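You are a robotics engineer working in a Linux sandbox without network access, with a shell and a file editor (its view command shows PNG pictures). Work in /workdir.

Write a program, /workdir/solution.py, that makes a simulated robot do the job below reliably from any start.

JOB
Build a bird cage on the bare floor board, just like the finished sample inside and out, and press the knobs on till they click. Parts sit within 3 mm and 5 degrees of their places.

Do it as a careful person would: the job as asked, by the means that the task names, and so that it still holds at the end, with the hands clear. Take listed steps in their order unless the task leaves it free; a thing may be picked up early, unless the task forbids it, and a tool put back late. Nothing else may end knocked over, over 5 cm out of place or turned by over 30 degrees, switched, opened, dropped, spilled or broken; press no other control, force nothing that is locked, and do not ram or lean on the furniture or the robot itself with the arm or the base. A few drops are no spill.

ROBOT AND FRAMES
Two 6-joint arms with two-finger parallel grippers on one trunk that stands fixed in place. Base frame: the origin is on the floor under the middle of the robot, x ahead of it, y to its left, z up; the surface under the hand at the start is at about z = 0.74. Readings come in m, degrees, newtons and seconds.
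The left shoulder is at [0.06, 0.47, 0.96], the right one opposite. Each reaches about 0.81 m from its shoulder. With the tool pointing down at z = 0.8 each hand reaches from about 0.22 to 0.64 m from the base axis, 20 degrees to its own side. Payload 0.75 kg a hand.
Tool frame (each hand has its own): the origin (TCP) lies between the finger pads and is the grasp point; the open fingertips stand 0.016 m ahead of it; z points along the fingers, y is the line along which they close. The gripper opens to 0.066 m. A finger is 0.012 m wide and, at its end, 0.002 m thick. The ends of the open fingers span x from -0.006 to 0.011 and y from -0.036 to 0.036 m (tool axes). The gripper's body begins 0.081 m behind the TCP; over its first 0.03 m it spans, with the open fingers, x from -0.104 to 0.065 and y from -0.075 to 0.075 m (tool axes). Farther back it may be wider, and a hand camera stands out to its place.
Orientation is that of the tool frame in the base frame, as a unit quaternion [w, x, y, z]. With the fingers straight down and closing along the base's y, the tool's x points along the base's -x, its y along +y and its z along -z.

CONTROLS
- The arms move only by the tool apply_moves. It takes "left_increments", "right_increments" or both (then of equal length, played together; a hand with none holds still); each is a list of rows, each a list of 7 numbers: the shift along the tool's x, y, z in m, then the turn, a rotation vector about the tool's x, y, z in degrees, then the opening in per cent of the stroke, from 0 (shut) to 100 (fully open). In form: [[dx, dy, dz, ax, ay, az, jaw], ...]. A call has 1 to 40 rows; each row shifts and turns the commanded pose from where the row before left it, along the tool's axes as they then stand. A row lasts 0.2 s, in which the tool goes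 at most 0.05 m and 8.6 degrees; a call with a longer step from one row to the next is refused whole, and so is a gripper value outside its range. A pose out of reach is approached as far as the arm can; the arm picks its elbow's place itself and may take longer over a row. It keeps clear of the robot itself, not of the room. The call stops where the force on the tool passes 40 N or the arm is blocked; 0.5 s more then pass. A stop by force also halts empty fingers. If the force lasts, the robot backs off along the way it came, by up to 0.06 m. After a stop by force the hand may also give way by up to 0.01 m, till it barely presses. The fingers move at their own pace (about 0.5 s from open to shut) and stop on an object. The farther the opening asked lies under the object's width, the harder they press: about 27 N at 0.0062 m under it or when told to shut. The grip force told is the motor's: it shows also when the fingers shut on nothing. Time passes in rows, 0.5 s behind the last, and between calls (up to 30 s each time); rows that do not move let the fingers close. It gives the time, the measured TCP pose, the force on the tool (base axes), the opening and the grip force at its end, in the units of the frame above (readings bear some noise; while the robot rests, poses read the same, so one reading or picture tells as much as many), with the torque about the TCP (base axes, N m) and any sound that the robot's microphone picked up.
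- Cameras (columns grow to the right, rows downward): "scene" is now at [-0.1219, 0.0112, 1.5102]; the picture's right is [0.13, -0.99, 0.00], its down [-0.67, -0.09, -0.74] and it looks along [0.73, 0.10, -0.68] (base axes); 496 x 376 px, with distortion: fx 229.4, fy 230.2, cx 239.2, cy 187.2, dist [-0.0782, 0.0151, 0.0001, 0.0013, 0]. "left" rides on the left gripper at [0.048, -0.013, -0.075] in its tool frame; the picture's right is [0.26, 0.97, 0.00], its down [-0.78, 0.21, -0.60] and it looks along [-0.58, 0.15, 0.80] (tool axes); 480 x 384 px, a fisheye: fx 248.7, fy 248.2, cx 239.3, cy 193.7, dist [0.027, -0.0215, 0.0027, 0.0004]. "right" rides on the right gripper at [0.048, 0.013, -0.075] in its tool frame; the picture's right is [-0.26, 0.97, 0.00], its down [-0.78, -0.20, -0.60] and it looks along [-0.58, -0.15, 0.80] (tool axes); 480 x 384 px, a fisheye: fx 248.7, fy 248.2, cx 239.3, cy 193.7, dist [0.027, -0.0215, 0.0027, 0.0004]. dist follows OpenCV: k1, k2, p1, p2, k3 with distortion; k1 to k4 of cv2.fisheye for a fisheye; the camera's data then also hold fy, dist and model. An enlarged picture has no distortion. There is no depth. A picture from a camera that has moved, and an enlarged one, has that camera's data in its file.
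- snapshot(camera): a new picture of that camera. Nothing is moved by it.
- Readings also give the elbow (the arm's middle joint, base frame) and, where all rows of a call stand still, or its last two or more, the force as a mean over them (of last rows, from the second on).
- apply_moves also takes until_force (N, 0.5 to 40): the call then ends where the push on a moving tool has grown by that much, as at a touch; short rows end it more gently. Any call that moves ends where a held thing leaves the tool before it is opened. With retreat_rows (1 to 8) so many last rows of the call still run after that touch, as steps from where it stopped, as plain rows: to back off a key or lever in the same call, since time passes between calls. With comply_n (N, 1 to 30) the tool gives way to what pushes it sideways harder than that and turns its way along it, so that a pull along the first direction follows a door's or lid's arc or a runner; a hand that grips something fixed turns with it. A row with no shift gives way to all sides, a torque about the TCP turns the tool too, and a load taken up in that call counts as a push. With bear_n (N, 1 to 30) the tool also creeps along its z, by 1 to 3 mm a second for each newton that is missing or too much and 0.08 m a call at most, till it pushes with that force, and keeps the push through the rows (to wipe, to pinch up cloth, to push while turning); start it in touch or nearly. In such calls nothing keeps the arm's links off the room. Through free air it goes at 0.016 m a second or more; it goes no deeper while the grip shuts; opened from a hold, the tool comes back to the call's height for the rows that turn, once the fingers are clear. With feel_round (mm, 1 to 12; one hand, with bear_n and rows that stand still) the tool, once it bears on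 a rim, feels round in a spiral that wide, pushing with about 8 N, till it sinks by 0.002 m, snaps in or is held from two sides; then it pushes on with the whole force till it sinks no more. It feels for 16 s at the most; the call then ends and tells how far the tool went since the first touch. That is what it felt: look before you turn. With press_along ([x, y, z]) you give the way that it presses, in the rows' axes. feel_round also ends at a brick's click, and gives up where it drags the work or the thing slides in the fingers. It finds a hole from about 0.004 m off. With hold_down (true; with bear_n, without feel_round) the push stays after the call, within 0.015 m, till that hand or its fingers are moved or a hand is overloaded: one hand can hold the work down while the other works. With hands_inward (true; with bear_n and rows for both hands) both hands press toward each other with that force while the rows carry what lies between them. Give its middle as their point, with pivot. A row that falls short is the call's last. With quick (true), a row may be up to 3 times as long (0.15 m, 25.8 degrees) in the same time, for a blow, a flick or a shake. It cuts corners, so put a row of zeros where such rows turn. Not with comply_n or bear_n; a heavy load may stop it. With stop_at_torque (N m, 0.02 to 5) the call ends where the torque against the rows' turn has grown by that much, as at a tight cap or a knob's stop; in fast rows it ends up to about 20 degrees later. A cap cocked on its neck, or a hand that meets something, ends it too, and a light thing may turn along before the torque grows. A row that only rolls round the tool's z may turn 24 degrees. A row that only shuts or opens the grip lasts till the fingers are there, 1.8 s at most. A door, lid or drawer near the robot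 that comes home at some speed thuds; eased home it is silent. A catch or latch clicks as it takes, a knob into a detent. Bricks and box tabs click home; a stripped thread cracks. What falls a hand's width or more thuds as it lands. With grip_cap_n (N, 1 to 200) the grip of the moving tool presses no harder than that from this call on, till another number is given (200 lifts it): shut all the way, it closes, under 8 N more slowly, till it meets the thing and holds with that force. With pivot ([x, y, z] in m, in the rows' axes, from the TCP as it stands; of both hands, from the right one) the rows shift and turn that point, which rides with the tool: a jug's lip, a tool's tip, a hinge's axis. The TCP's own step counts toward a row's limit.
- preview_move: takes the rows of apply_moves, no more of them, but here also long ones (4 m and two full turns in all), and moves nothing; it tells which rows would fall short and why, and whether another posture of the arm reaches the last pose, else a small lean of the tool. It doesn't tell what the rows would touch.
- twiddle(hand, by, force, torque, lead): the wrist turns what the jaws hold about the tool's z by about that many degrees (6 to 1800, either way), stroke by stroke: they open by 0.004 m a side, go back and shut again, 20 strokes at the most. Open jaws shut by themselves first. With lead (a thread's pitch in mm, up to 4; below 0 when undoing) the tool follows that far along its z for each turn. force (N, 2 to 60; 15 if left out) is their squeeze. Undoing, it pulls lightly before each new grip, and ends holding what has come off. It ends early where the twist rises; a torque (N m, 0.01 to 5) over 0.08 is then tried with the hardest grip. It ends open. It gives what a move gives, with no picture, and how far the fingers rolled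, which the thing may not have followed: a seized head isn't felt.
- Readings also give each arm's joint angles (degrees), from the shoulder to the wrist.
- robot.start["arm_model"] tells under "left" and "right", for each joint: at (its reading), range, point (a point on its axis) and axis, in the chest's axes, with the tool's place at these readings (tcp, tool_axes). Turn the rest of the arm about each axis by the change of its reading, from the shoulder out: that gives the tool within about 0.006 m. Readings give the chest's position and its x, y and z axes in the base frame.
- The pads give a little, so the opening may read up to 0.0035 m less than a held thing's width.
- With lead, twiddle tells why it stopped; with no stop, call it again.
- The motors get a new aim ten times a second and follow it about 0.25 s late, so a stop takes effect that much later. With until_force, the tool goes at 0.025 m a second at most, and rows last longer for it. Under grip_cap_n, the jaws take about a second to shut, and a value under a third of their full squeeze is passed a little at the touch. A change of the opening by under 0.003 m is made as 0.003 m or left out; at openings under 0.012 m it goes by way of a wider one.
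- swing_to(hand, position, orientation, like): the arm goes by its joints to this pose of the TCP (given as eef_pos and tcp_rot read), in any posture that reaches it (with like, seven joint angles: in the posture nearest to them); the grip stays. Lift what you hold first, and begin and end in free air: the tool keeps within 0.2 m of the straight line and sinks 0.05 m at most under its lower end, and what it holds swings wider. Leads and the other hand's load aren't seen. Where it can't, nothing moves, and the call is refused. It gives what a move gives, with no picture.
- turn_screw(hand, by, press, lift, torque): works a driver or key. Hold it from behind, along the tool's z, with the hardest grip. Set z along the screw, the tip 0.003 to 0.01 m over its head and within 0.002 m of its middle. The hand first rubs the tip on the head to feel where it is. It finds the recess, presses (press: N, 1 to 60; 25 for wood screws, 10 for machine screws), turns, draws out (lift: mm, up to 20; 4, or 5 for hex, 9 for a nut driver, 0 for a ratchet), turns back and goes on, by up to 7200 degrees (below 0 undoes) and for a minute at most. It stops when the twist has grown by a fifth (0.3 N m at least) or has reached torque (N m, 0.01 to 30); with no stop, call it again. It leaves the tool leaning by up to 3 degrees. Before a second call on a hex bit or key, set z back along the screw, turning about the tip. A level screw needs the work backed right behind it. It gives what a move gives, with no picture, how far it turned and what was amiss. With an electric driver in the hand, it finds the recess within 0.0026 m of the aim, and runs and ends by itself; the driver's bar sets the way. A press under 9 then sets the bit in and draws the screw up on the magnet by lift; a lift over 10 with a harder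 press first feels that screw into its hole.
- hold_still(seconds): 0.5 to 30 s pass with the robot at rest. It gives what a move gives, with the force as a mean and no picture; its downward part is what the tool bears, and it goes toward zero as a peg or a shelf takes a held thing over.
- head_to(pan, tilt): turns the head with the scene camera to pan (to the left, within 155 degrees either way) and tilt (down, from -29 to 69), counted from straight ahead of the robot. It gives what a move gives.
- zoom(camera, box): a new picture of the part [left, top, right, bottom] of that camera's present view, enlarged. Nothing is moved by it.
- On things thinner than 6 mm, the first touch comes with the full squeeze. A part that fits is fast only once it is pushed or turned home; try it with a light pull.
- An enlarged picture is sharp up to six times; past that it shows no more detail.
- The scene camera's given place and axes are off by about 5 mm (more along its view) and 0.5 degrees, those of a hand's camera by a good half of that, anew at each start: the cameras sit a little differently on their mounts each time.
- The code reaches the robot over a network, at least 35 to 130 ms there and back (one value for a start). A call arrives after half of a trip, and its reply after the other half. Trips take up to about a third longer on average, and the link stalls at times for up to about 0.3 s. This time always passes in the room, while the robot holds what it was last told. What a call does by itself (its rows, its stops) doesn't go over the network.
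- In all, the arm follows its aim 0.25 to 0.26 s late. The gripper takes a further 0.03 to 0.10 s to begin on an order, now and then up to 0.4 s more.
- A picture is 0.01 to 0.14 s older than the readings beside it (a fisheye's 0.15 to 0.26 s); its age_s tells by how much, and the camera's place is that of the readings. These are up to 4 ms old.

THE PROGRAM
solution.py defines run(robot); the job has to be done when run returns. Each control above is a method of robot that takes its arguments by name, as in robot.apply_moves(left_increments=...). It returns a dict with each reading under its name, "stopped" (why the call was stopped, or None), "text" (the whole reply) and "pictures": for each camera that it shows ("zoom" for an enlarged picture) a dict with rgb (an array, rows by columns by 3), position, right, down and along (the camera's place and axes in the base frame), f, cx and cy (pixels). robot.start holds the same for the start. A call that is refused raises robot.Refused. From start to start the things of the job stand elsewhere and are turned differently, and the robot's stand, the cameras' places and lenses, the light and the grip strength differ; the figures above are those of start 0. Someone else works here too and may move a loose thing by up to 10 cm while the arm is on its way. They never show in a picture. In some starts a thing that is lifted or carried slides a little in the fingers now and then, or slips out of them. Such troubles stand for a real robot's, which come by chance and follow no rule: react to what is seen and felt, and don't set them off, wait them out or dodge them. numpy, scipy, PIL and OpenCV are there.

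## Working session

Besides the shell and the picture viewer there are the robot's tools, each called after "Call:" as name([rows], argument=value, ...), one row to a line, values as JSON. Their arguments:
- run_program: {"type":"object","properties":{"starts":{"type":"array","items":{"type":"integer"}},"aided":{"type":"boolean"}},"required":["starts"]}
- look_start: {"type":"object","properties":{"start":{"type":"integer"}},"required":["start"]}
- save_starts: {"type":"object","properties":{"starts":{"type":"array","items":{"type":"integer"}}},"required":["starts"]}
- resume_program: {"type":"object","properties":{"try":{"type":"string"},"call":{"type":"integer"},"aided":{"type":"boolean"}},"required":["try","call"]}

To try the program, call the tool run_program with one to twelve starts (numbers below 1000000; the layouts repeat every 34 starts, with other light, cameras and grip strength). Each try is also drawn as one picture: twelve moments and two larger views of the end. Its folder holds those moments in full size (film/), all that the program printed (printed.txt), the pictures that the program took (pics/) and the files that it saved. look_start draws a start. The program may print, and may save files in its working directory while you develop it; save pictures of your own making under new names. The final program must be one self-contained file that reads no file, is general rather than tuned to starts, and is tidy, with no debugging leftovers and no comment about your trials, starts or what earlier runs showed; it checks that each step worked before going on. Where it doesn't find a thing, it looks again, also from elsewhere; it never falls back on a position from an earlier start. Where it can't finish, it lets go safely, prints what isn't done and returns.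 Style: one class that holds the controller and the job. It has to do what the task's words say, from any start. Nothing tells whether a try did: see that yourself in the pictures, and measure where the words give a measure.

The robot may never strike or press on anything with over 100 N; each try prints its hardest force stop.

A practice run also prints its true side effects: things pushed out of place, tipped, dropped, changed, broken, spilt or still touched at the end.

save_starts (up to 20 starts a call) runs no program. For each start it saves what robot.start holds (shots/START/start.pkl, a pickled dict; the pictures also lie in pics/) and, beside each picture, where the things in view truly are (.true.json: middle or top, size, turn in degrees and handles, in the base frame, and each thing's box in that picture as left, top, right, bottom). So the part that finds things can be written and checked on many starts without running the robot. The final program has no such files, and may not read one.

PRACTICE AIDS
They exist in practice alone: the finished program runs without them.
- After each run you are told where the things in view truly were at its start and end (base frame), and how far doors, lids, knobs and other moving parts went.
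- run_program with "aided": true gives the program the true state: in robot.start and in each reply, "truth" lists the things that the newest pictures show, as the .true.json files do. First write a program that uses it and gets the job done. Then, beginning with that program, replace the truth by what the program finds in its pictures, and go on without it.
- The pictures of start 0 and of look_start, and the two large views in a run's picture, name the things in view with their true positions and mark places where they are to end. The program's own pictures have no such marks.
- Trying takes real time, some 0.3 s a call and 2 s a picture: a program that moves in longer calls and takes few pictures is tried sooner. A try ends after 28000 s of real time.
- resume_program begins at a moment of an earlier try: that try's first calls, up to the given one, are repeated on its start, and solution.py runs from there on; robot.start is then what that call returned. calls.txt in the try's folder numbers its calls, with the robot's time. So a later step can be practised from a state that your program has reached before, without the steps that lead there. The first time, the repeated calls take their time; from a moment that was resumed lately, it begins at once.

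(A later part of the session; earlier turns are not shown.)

```bash
cd /workdir; cat src/a_geom.py src/b_shapes.py
```

```text
"""Builds the bird cage with both arms.

Every part, joint and camera is a frame with an uncertain pose. The parts' edges are fitted to the pictures, which
finds the parts and calibrates arms and cameras in one filter. Grips and paths are planned against those frames.
"""
import itertools
from contextlib import contextmanager
from types import SimpleNamespace

import cv2
import numpy as np
from scipy import ndimage
from scipy.optimize import linear_sum_assignment
from scipy.sparse.csgraph import dijkstra
from scipy.spatial import ConvexHull
from scipy.spatial.transform import Rotation

MM = 1e-3
DEG = np.pi / 180
UP = np.array([0.0, 0.0, 1.0])
CUBE = np.array(list(itertools.product((-1, 1), repeat=3)))


# ---------------------------------------------------------------- geometry

def rot(vector):
    return cv2.Rodrigues(np.asarray(vector, float))[0]


def rotvec(matrix):
    return Rotation.from_matrix(matrix[..., :3, :3]).as_rotvec()


def pose(place=(0, 0, 0), turn=None):
    T = np.eye(4)
    T[:3, 3] = place
    if turn is not None:
        T[:3, :3] = turn[:3, :3]
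    return T


def shift(x=0.0, y=0.0, z=0.0):
    return pose((x, y, z))


def about(axis, degrees):
    """The turn about axis 0, 1 or 2 as a pose; for an array of angles, an array of poses."""
    angle = np.asarray(degrees) * DEG
    T = np.tile(np.eye(4), angle.shape + (1, 1))
    i, j = (axis + 1) % 3, (axis + 2) % 3
    T[..., i, i] = T[..., j, j] = np.cos(angle)
    T[..., j, i] = np.sin(angle)
    T[..., i, j] = -np.sin(angle)
    return T


def flat(x, y, z, yaw):
    return shift(x, y, z) @ about(2, yaw)


def inv(T):
    return np.linalg.inv(T)


def apply(T, points):
    return np.asarray(points, float) @ T[:3, :3].T + T[:3, 3]


def nudged(T, twist):
    """T shifted, and turned about its own origin, along the axes it is given in."""
    return pose(T[:3, 3] + twist[:3], rot(twist[3:]) @ T[:3, :3])


def difference(A, B):
    """The twist that takes B to A."""
    return np.r_[A[:3, 3] - B[:3, 3], rotvec(A[:3, :3] @ B[:3, :3].T)]


def between(A, B, part):
    return nudged(A, part * difference(B, A))


def heading(vector):
    return np.arctan2(vector[1], vector[0]) / DEG


def wrap(angle, period=360.0):
    return (angle + period / 2) % period - period / 2


def length(vectors):
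    return np.linalg.norm(vectors, axis=-1)


def unit(vectors):
    return vectors / (length(vectors)[..., None] + 1e-12)


def box_gaps(A, a, B, b):
    """How far boxes, given by poses and half sizes, lie apart, pair by pair; negative where they overlap."""
    R = A[:, :3, :3].transpose(0, 2, 1) @ B[:, :3, :3]
    t = np.einsum("nji,nj->ni", A[:, :3, :3], B[:, :3, 3] - A[:, :3, 3])
    size = np.abs(R)
    first = np.abs(t) - a - np.einsum("nij,nj->ni", size, b)
    second = np.abs(np.einsum("ni,nij->nj", t, R)) - b - np.einsum("ni,nij->nj", a, size)
    one, two = [1, 2, 0], [2, 0, 1]
    crossed = (np.abs(t[:, two, None] * R[:, one] - t[:, one, None] * R[:, two])
               - a[:, one, None] * size[:, two] - a[:, two, None] * size[:, one]
               - b[:, None, one] * size[:, :, two] - b[:, None, two] * size[:, :, one])
    crossed = np.where(size < 0.9999, crossed / np.sqrt(np.maximum(1 - R * R, 1e-6)), -1.0)
    return np.max([first.max(1), second.max(1), crossed.max((1, 2))], axis=0)


# ---------------------------------------------------------------- shapes of the kit and the robot (mm)

ANY, GREEN, BROWN, PALE, RED, TEAL, DARK, ROUGH = range(8)
TABLE_Z = 0.74
SOCKETS = [(108, 68), (-108, 68), (-108, -68), (108, -68)]
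PERCH_SOCKET, RECESS = (-45, 0), (52, 0)
TENON, POST_HEIGHT, PEG_TOP, WALL_HEIGHT, ROOF_THICKNESS = 13, 150, 174, 149, 8
KNOB_RADIUS, KNOB_LENGTH, CUP_HEIGHT, RECESS_DEPTH, GROOVE_FLOOR = 10.5, 27, 32, 12, 5.6


def piece(points, stuff, tone=1.0, cut=False):
    """A convex piece of a thing; with cut, a hollow in it."""
    points = np.asarray(points, float) * MM
    hull = ConvexHull(points)
    normals = hull.equations[:, :3]
    edges = [np.r_[points[np.delete(hull.simplices[i], k)].ravel(), normals[i], normals[j]]
             for i, others in enumerate(hull.neighbors) for k, j in enumerate(others)
             if j > i and normals[i] @ normals[j] < 0.9999]
    low, high = points.min(0), points.max(0)
    return SimpleNamespace(points=points, planes=np.unique(hull.equations.round(7), axis=0),
                           edges=np.reshape(edges, (-1, 4, 3)), area=hull.area, stuff=stuff, tone=tone, cut=cut,
                           middle=(low + high) / 2, half=(high - low) / 2)


def block(xs, ys, zs, stuff=ROUGH, **more):
    xs, ys = [(-s, s) if np.isscalar(s) else s for s in (xs, ys)]
    return piece(list(itertools.product(xs, ys, zs)), stuff, **more)


def turned(profile, stuff, at=(0, 0), sides=24, axes=np.eye(4), **more):
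    """A round piece from its (radius, height) profile."""
    angles = (np.arange(sides) + 0.5) * 2 * np.pi / sides
    return piece(apply(axes, [(at[0] + r * np.cos(a), at[1] + r * np.sin(a), z) for r, z in profile for a in angles]),
                 stuff, **more)


def shape(pieces, hull=None):
    """The pieces that show in pictures, and the boxes that must not be run into."""
    hull = [part for part in hull or pieces if not part.cut]
    return SimpleNamespace(pieces=pieces, middles=np.array([pose(part.middle) for part in hull]),
                           halves=np.array([part.half for part in hull]))


def wall_shape(half, door=False):
    inner = half - 12
    pieces = [block(xs, 3, (0, WALL_HEIGHT), PALE) for xs in ((-half, -inner), (inner, half))]
    pieces += [block(inner, 3, zs, PALE) for zs in ((0, 13), (71, 78), (136, WALL_HEIGHT))]
    hull = [block(half, 3, (0, WALL_HEIGHT))]
    if door:
        pieces += [block(xs, 5, (13, 71), RED) for xs in ((-32, -23), (23, 32))]
        pieces += [block(23, 5, zs, RED) for zs in ((13, 22), (62, 71))]
        hull += [block(32, 5, (13, 71))]
    return shape(pieces, hull)


def finger_shape(side):
    """A finger whose pad lies in y = 0."""
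    waist = [(-20.4, 5.15, -36), (18.4, 5, -36), (18.3, 25.5, -36), (-12, 22, -36)]
    tip = [(-1.7, 0, 16.1), (8.1, 0, 16.1), (-1.7, 2.5, 16.1), (8.1, 2, 16.1)]
    root = [(x, y, z) for x, z in ((-22, -73), (29, -73), (29, -52)) for y in (8, 28)]
    pieces = [piece(np.multiply(waist + end, (1, side, 1)), stuff) for end, stuff in ((tip, DARK), (root, ROUGH))]
    slices = [block((-1.7 - 0.34 * (16 - back), 8.1 + 0.2 * (16 - back)), (0, side * (2.3 + 0.44 * (16 - back))),
                    (back, front)) for front, back in ((16, 12), (12, 5), (5, -5), (-5, -19), (-19, -35))]
    return shape(pieces, slices + [block((-23, 32), (0, side * 28), (-73, -35))])


def all_shapes():
    board = [block(125, 85, (-20, 0), BROWN), block(35, (-103, -85), (-18.5, -1.5), RED)]
    for at in SOCKETS + [PERCH_SOCKET]:
        board += [turned([(7.3 * 2 ** 0.5, 0.01), (5.8 * 2 ** 0.5, -1.5)], BROWN, at, 4, tone=0.9, cut=True),
                  turned([(5.8 * 2 ** 0.5, -1.49), (5.8 * 2 ** 0.5, -14)], BROWN, at, 4, tone=0.3, cut=True)]
    board += [turned([(21.2, 0.01), (19.6, -1.6)], BROWN, RECESS, tone=0.7, cut=True),
              turned([(19.6, -1.59), (19.6, -RECESS_DEPTH)], BROWN, RECESS, tone=0.5, cut=True)]
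    strips = ((-10, -3.6), (3.6, 10))
    post = [block(5.6, 5.6, (-TENON, POST_HEIGHT), BROWN, tone=0.7),
            turned([(4, POST_HEIGHT), (4, PEG_TOP - 2), (2.6, PEG_TOP)], PALE)]
    post_hull = post + [block(10, 10, (0, POST_HEIGHT))]
    post += [block(xs, ys, (0, POST_HEIGHT), BROWN) for xs in strips for ys in strips]
    perch = [block(5.6, 5.6, (-TENON, 62), PALE), block(9.7, 9.7, (0, 4), PALE),
             turned([(5, -50), (5, 50)], PALE, (0, 65), axes=about(0, 90))]
    cup = [turned([(18.5, 0), (19.1, 5), (19.1, CUP_HEIGHT)], TEAL),
           turned([(16, 3), (16, CUP_HEIGHT + 0.01)], TEAL, tone=0.6, cut=True)]
    knob = [turned([(KNOB_RADIUS, 0), (KNOB_RADIUS, 18.4), (8.9, 22.8), (4.7, 26.4), (1, KNOB_LENGTH)], RED),
            turned([(6.2, -0.01), (4.1, 2.2)], RED, tone=0.8, cut=True),
            turned([(4.1, 2.19), (4.1, 16)], RED, tone=0.3, cut=True)]
    top = (-ROOF_THICKNESS, 0)
    roof = [block(125, ys, top, PALE) for ys in ((-83, -53), (53, 83))]
    roof += [block(xs, 53, top, PALE) for xs in ((-125, -99), (-13, 13), (99, 125))]
    roof += [turned([(10.5, 0), (5.5, 23)], BROWN), turned([(5.5, 23), (11.8, 27), (11.8, 30.5), (8, 33)], BROWN)]
    roof += [turned([(4.7, 0.01), (4.7, -ROOF_THICKNESS)], ANY, at, tone=0.4, cut=True) for at in SOCKETS]
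    rails = ((-53, -37), (37, 53))
    rack_base = [block(53, 125, (-8, 0), PALE, tone=0.8)]
    wall_rack = rack_base + [block(xs, ys, (0, 22), PALE, tone=0.8) for xs in rails for ys in (
        (-125, -108.7), (-101.3, -38.7), (-31.3, 31.3), (38.7, 101.3), (108.7, 125))]
    hand = [block(26, 75, (-108, -73)), block((26, 66), 26, (-101, -78)),
            block((-106, -26), 28, (-136, -81)), block((-42, 24), 28, (-175, -108))]
    return {"board": shape(board), "post": shape(post, post_hull), "perch": shape(perch), "cup": shape(cup),
            "knob": shape(knob), "roof": shape(roof, [block(125, 83, top), block(12, 12, (0, 33))]),
            "short wall": wall_shape(62), "long wall": wall_shape(102), "door wall": wall_shape(102, True),
            "cage": shape([block(125, 85, (0, 185))]),
            "post rack": shape([block(126, 30, (-20, 0), PALE, tone=0.9)]),
            "wall rack": shape(wall_rack, rack_base + [block(xs, 125, (0, 22)) for xs in rails]),
            "platform": shape([block((-300, 200), 650, (0, 835))]),
            "upper arm": shape([block((-30, 30), 52, (-25, 325)), block((30, 90), 45, (275, 325))]),
            "forearm": shape([block(28, 52, (-25, 200))]), "wrist": shape([block(28, 42, (0, 115))]),
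            "knuckle": shape([block(30, 36, (-20, 30))]), "hand": shape(hand),
            "finger 1": finger_shape(1), "finger -1": finger_shape(-1)}


SHAPES = all_shapes()
ROOF_TOP = POST_HEIGHT + ROOF_THICKNESS
# The finished cage: each part's place on the board (mm), its turn, and the turn after which it looks the same.
DESIGN = ([("perch", (*PERCH_SOCKET, 0), 0, 180), ("cup", (*RECESS, -RECESS_DEPTH), 0, 30)]
          + [("post", (*at, 0), 0, 90) for at in SOCKETS]
          + [("short wall", (x, 0, 0), 90, 180) for x in (-108, 108)]
          + [("door wall", (0, -68, 0), 0, 180), ("long wall", (0, 68, 0), 0, 180), ("roof", (0, 0, ROOF_TOP), 0, 180)]
          + [("knob", (*at, ROOF_TOP), 0, 15) for at in SOCKETS])
# What the racks hold, and how each loose thing rests on the table.
RACKED = {"post rack": [("perch", (-100, 0, 0), 0)] + [("post", (x, 0, 0), 0) for x in (-50, 0, 50, 100)],
          "wall rack": [(kind, (0, y, 0), 0) for kind, y in
                        (("short wall", -105), ("short wall", -35), ("door wall", 35), ("long wall", 105))]}
RESTS = {kind: shift(z=TABLE_Z + height * MM) for kind, height in
         (("board", 20), ("post rack", 20), ("wall rack", 8), ("roof", ROOF_THICKNESS), ("cup", 0))}
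RESTS["knob"] = shift(-KNOB_LENGTH / 2 * MM, 0, TABLE_Z + KNOB_RADIUS * MM) @ about(1, 90)
# How far each part may sit from its nominal pose in its holder, along and about its own axes (mm, degrees).
PLAY = {"post": ((0.3, 0.3, 0.1), (0.3, 0.3, 2)), "perch": ((0.3, 0.3, 0.1), (0.3, 0.3, 2)),
        "wall": ((0.6, 0.6, 0.1), (0.4, 0.1, 0.5)), "cup": ((0.8, 0.8, 0.1), 0), "knob": (0.6, 0.5),
        "roof": ((0.8, 0.8, 0.2), (0.1, 0.1, 0.5))}
FEET = np.array([(x, y, 0) for x, y in SOCKETS]) * MM  # what of the board has to stay over the table
WORK_AREA = np.array([(0.2, -0.72), (1.0, 0.72)])


# ---------------------------------------------------------------- frames and the doubt about them

def frame(name, local=np.eye(4), parent=None, kind=None):
    """A pose that may ride on another one and may have a shape."""
    return SimpleNamespace(name=name, local=local.copy(), parent=parent, kind=kind, shape=SHAPES.get(kind), slot=None)


def world(thing):
    return thing.local if thing.parent is None else world(thing.parent) @ thing.local


def put(thing, T):
    thing.local = T.copy() if thing.parent is None else inv(world(thing.parent)) @ T


def attach(thing, parent):
    T = world(thing)
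    thing.parent = parent
    put(thing, T)


def rides_on(thing, other):
    return thing is not None and (thing is other or rides_on(thing.parent, other))


def loosen(belief, thing, place, turn, axes=np.eye(4), afresh=False, pivot=None):
    """Add to the doubt about a frame's pose on its parent, or begin it afresh.

    It is given in mm along the axes, and in degrees about them at the pivot or else at the frame's origin.
    """
    if thing.slot is None:
        thing.slot = slice(len(belief.cov), len(belief.cov) + 6)
        belief.frames.append(thing)
        belief.cov = np.pad(belief.cov, (0, 6))
    if afresh:
        belief.cov[thing.slot] = belief.cov[:, thing.slot] = 0
    own = np.kron(np.eye(2), world(thing)[:3, :3].T @ axes[:3, :3])
    if pivot is not None:
        own[:3, 3:] = np.cross(apply(inv(world(thing)), pivot), own[3:, 3:].T).T
    root = own * np.r_[np.ones(3) * place * MM, np.ones(3) * turn * DEG]
    belief.cov[thing.slot, thing.slot] += root @ root.T


def leverage(belief, thing, point=np.zeros(3)):
    """How the belief's entries shift and turn a point that rides on the thing."""
    out = np.zeros((6, len(belief.cov)))
    while thing is not None:
        if thing.slot is not None:
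            T = world(thing)
            out[:, thing.slot] = np.kron(np.eye(2), T[:3, :3])
            out[:3, thing.slot][:, 3:] = np.cross(T[:3, :3].T, point - T[:3, 3]).T
        thing = thing.parent
    return out


def doubt(belief, thing, other, point):
    """The deviations of the thing against the other frame at a point, along the base's axes."""
    lever = leverage(belief, thing, point) - leverage(belief, other, point)
    return np.sqrt(np.maximum(np.einsum("ij,jk,ik->i", lever, belief.cov, lever, optimize=True), 0))


def corners(things):
    """The corners of the things' boxes."""
    return np.vstack([apply(world(thing) @ T, CUBE * half) for thing in things
                      for T, half in zip(thing.shape.middles, thing.shape.halves)])


def samples(thing, T=None):
    """Points spread through a thing's boxes, where it is or at the given pose."""
    grid = np.array(list(itertools.product((-1, 0, 1), repeat=3)))
    return np.vstack([apply((world(thing) if T is None else T) @ middle, grid * half)
                      for middle, half in zip(thing.shape.middles, thing.shape.halves)])


def feet_of(part):
    """Points of a part's lowest face, in its own frame."""
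    points = samples(part, np.eye(4))
    return points[points[:, 2] < points[:, 2].min() + 0.1 * MM]


def middle_of(thing):
    """The middle of a thing in its own frame."""
    points = samples(thing, np.eye(4))
    return (points.min(0) + points.max(0)) / 2


def centre(thing):
    return apply(world(thing), middle_of(thing))


def lies(thing):
    """Whether a thing lies on its side."""
    return abs(world(thing)[2, 2]) < 0.7


def spun(thing, T, step):
    """A thing's pose, turned about the upright through its middle in steps of so many degrees."""
    middle = apply(T, middle_of(thing))
    return pose(middle) @ about(2, np.arange(0, 360, step)) @ pose(-middle) @ T


def ill_seated(part):
    """Ways in which a part may sit in or on its seat: too high, askew, and a wall also to one side or leaning over."""
    poses = [shift(z=z) @ about(0, angle) for z in (0, 0.007, 0.014) for angle in (0, -7, 7)]
    if "wall" in part.kind:
        poses += [shift(x, 0, z) @ about(0, angle) for x in np.arange(-0.075, 0.076, 0.015)
                  for z, angle in ((0, 0), (0.022, -28), (0.022, 28))]
    return poses


def fallen_poses(part, count, chance):
    """Ways in which a part may lie on the table over the origin: most of them flat, some propped up."""
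    points, turns = samples(part, np.eye(4)), Rotation.create_group("O").as_matrix()
    flatness = np.ptp(points @ turns[:, 2].T, axis=0) ** -1.5
    tilts = Rotation.from_rotvec(chance.standard_normal((count, 3)) * chance.choice((0, 0.1, 0.5), (count, 1)))
    poses = np.tile(np.eye(4), (count, 1, 1))
    poses[:, :3, :3] = tilts.as_matrix() @ turns[chance.choice(len(turns), count, p=flatness / flatness.sum())]
    poses = poses @ pose(-middle_of(part))
    poses[:, 2, 3] = TABLE_Z - (poses[:, 2, :3] @ points.T).min(1)
    return about(2, chance.uniform(0, 360, count)) @ poses


def remember(belief):
    return [(thing, thing.local.copy()) for thing in belief.frames], belief.cov.copy()


def recall(belief, memory):
    for thing, local in memory[0]:
        thing.local = local.copy()
    belief.cov = np.pad(memory[1], (0, len(belief.cov) - len(memory[1])))
```

```bash
cd /workdir; cat t_au.py; echo ------; cat ed.py; echo -----; cat sh2.sh tr.sh; echo ----; sed -n 1,200p t_sim.py | head -c 6000; ls runs/028_start131 | grep -v '^v' | tr '\n' ' '; echo; ls runs/028_start146 | grep -v '^v' | tr '\n' ' '; echo; ls runs/028_start135 | grep -v '^v' | tr '\n' ' '
```

```text
from dev import *
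import re
out={}
for run in sys.argv[1:]:
    calls=[l.split() for l in open(f'runs/{run}/calls.txt')]
    for f in sorted(glob.glob(f'runs/{run}/ck*.pkl'),key=lambda f:int(re.search(r'ck(\d+)',f).group(1)))[:45]:
        n=int(re.search(r'ck(\d+)',f).group(1));d=load(f)
        cage=d.group_of(d.board)
        if len(cage)<2 or d.stale or d.board not in d.things or n>=len(calls) or calls[n][3]!='zoom': continue
        v=d.view_of(d.head,pic_of(run,n+1))
        loosen(d.belief,d.board,(1,1,0),(0,0,.5))
        r=fit(d.belief,[v],d.scenery(),cage)
        low=[(short(t.name),round(float(r.match[t.name]),2),int(r.count[t.name])) for t in cage if r.count[t.name]>15 and r.match[t.name]<.5 and t.kind!='cup']
        for t in cage:
            if r.count[t.name]>15: out.setdefault(t.kind,[]).append(r.match[t.name])
        if low or r.overall<.6: print(run,n,round(r.overall,2),low)
for k,v in out.items(): print(k,len(v),np.percentile(v,(0,2,10,50)))
------
def sub(p, pairs):
    p='/workdir/src/'+p if '/' not in p else p
    s=open(p).read()
    for a,b in pairs:
        assert s.count(a)==1,(p,a,s.count(a))
        s=s.replace(a,b)
    open(p,'w').write(s)
-----
#!/bin/bash
# sh2.sh run : troubles only
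./show.sh $1 ${2:-120} | grep -v "plug off\|corners\|leans\|press\|snap\|File\|^    \|Traceback\|Not done\|jaws" | grep -v "== .* fit " | sed 's/ of the [a-z]* rack//; s/apply_moves stopped in//; s/; the commanded.*//' | uniq -c | sed 's/^ *1 //' | head -${3:-22}
#!/bin/bash
# tr.sh runs... : failures with the step before
for r in "$@"; do echo "--- $r"; grep -v "^  \[\|^   \|^ *$\|TEXT.*snap\|^The cage\|^END" runs/$r/printed.txt | awk '/^== .*(fit|aside|pass|pull|press|straighten) /{last=$2" "$4" "$5" "$6; if($0~/ (pass|straighten) /)print "   ",$0; next} {print last " => " $0}' | sed 's/ of the [a-z]* rack//; s/apply_moves stopped in//; s/; the commanded.*//' | cut -c1-140 | uniq | head -${N:-12}; done
----
"kinematic stand-in for the robot: tests planning on all layouts"
from dev import *
import multiprocessing as mp, traceback, contextlib
EDGE={s:0.25 for s in range(34)}
class Sim(CageBuilder):
    rows=0
    def start(self,s):
        T=truth_things(s)
        for lead in [t for t in self.kit if t.parent is None]:
            n=lead.name
            if n=='sample': put(lead,flat(.82,world(T['board'])[1,3]+.03,.76,-102))
            else: put(lead,world(T[f'knob{int(n[-1])-1}' if n.startswith('knob') else n]))
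        self.things+=self.kit
        st=self.robot.start['pictures']['scene'];self.head=self.new_camera('scene',st)
        self.edge=np.poly1d([0,json.load(open('edges.json'))[str(s)]])
        for a in self.arms: self.set(a,self.parking(a));a.adrift=False;a.visited=[0]*4
    def set(self,a,j):
        a.joints=np.array(j,float)
        for seat,link,axis,angle in zip(a.seats,LINKS,JOINT_AXES,a.joints): seat.local=link@about(axis,angle)
    def drive(self,a,path,force=None,touching=False):
        self.clicks+=bool(np.any(force));self.rows+=len(path)+3;self.set(a,path[-1]);return False
    def swing(self,a,j): self.set(a,j)
    def set_jaws(self,a,width,squeeze=None):
        self.rows+=6;a.jaw=100*width/STROKE;a.width=width if width>0 else self.expect
        for f,side in zip(a.fingers,(1,-1)): f.local=shift(0,side*a.width/2)
    def reach(self,plan): self.expect=plan.how.width;super().reach(plan)
    def review(self): pass
    def look_round(self): pass
    def lose(self,p): pass
    def forget(self,k):
        B=boxes_of([t for t in self.things if t is not k and t.kind in('board','wall rack')]);T=world(k)
        c=np.array([shift(x,y)@T for x in np.arange(-.2,.2,.004) for y in np.arange(-.2,.2,.004)])
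        c=c[(self.room(k,c,B)>0)&(c[:,0,3]>self.edge(0)+.01)];put(k,c[length(c[:,:3,3]-T[:3,3]).argmin()]);self.log.append('shoved')
    def search(self): pass
    def gather(self): pass
    def views_of(self,*a,**k): return []
    def best_of(self,*a,**k): return 1
    def leaning_post(self):
        for a in self.arms: self.park(a)
    def confirm(self,*a,**k): pass
    def sight(self,*a,**k): pass
    last={'left_force':0,'right_force':0}
    def inspect(self,*a,**k): pass
    def take(self,plan):
        self.log.append(f'{short(plan.part.name).split("/")[0].replace(" wall","").replace(" ","")}{plan.arm.name[0].upper()}{plan.cost:.1f}');super().take(plan)
    def lay_aside(self,plan): self.log.append('>');super().lay_aside(plan)
    def hand_over(self,plan): self.log.append('~');super().hand_over(plan)
    def pull(self,plan): self.log.append(f'{"P" if plan.how.opening>plan.how.width else "H"}{plan.part.kind[0]}{plan.arm.name[0].upper()}{plan.cost:.1f}');super().pull(plan)
    def go_to_see(self,*a,**k):
        r=super().go_to_see(*a,**k)
        if not r: self.log.append('noview')
        return r
    def recover(self,*a,**k):
        self.fails+=1
        if self.fails>7: raise KeyboardInterrupt
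        super().recover(*a,**k)
def study(s):
    d=offline(s,Sim);d.start(s);d.log=[];d.chance=np.random.default_rng(int(__import__('os').environ.get('SEED',0)));d.fails=0;t=time.time();out=io.StringIO()
    try:
        with contextlib.redirect_stdout(out): d.build()
    except KeyboardInterrupt: pass
    except Exception: d.log.append(traceback.format_exc())
    B=world(d.board);d.robot=None;pickle.dump(d.__dict__,open(f'v/sim{s}.pkl','wb'))
    tr=[l for l in out.getvalue().splitlines() if not l.startswith(' ')]
    return f'{s:2d} {sum(p.part is not None for p in d.places)} ({B[0,3]:.2f},{B[1,3]:.2f},{heading(B[:,0]):.0f}) {time.time()-t:.0f}s '+' '.join(d.log).replace('knob','k').replace('post','p').replace('short','s').replace('noview','nv')[:330]+' | '+'; '.join(dict.fromkeys(tr))
if __name__=='__main__':
    S=[int(a) for a in sys.argv[1:]] or range(34)
    with mp.Pool(2) as p:
        for l in p.imap(study,S): print(l,flush=True)
calls.txt ck004.pkl ck027.pkl ck039.pkl ck055.pkl ck071.pkl ck088.pkl ck105.pkl ck1248.pkl ck136.pkl ck1492.pkl ck1713.pkl ck173.pkl ck1961.pkl ck203.pkl ck2196.pkl ck240.pkl ck2410.pkl ck2424.pkl ck273.pkl ck332.pkl ck396.pkl ck416.pkl ck435.pkl ck453.pkl ck471.pkl ck489.pkl ck507.pkl ck725.pkl ck751.pkl ck882.pkl ck895.pkl ck912.pkl ck929.pkl ck947.pkl ck965.pkl ck987.pkl drives.pkl end.pkl fail1247.pkl fail1491.pkl fail1712.pkl fail1960.pkl fail2195.pkl fail2409.pkl fail2420.pkl fail2444.pkl fail330.pkl fail394.pkl fail723.pkl fail880.pkl fail894.pkl film film.png pics printed.txt solution.py 
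calls.txt ck004.pkl ck027.pkl ck039.pkl ck053.pkl ck071.pkl ck086.pkl ck100.pkl ck1061.pkl ck114.pkl ck1202.pkl ck132.pkl ck1398.pkl ck1450.pkl ck1465.pkl ck1498.pkl ck1511.pkl ck1535.pkl ck1567.pkl ck1580.pkl ck159.pkl ck1608.pkl ck1668.pkl ck1692.pkl ck1752.pkl ck1793.pkl ck1836.pkl ck1926.pkl ck1963.pkl ck1971.pkl ck1979.pkl ck1987.pkl ck2084.pkl ck2165.pkl ck222.pkl ck262.pkl ck305.pkl ck360.pkl ck397.pkl ck462.pkl ck484.pkl ck502.pkl ck520.pkl ck538.pkl ck557.pkl ck576.pkl ck829.pkl ck884.pkl ck941.pkl ck999.pkl drives.pkl end.pkl fail1059.pkl fail1200.pkl fail1396.pkl fail1464.pkl fail1497.pkl fail1510.pkl fail1534.pkl fail1566.pkl fail1579.pkl fail1607.pkl fail1666.pkl fail1791.pkl fail1834.pkl fail1925.pkl fail1961.pkl fail1970.pkl fail1978.pkl fail1986.pkl fail2083.pkl fail2164.pkl fail2240.pkl fail460.pkl fail826.pkl fail939.pkl fail997.pkl film film.png pics printed.txt solution.py 
calls.txt ck004.pkl ck027.pkl ck039.pkl ck058.pkl ck074.pkl ck092.pkl ck125.pkl ck164.pkl ck202.pkl ck241.pkl ck278.pkl ck310.pkl ck371.pkl ck431.pkl ck514.pkl ck519.pkl ck522.pkl ck525.pkl ck528.pkl ck531.pkl ck534.pkl ck537.pkl ck540.pkl ck543.pkl ck546.pkl drives.pkl end.pkl fail519.pkl fail522.pkl fail525.pkl fail528.pkl fail531.pkl fail534.pkl fail537.pkl fail540.pkl fail543.pkl fail546.pkl fail549.pkl film film.png pics printed.txt solution.py 
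```

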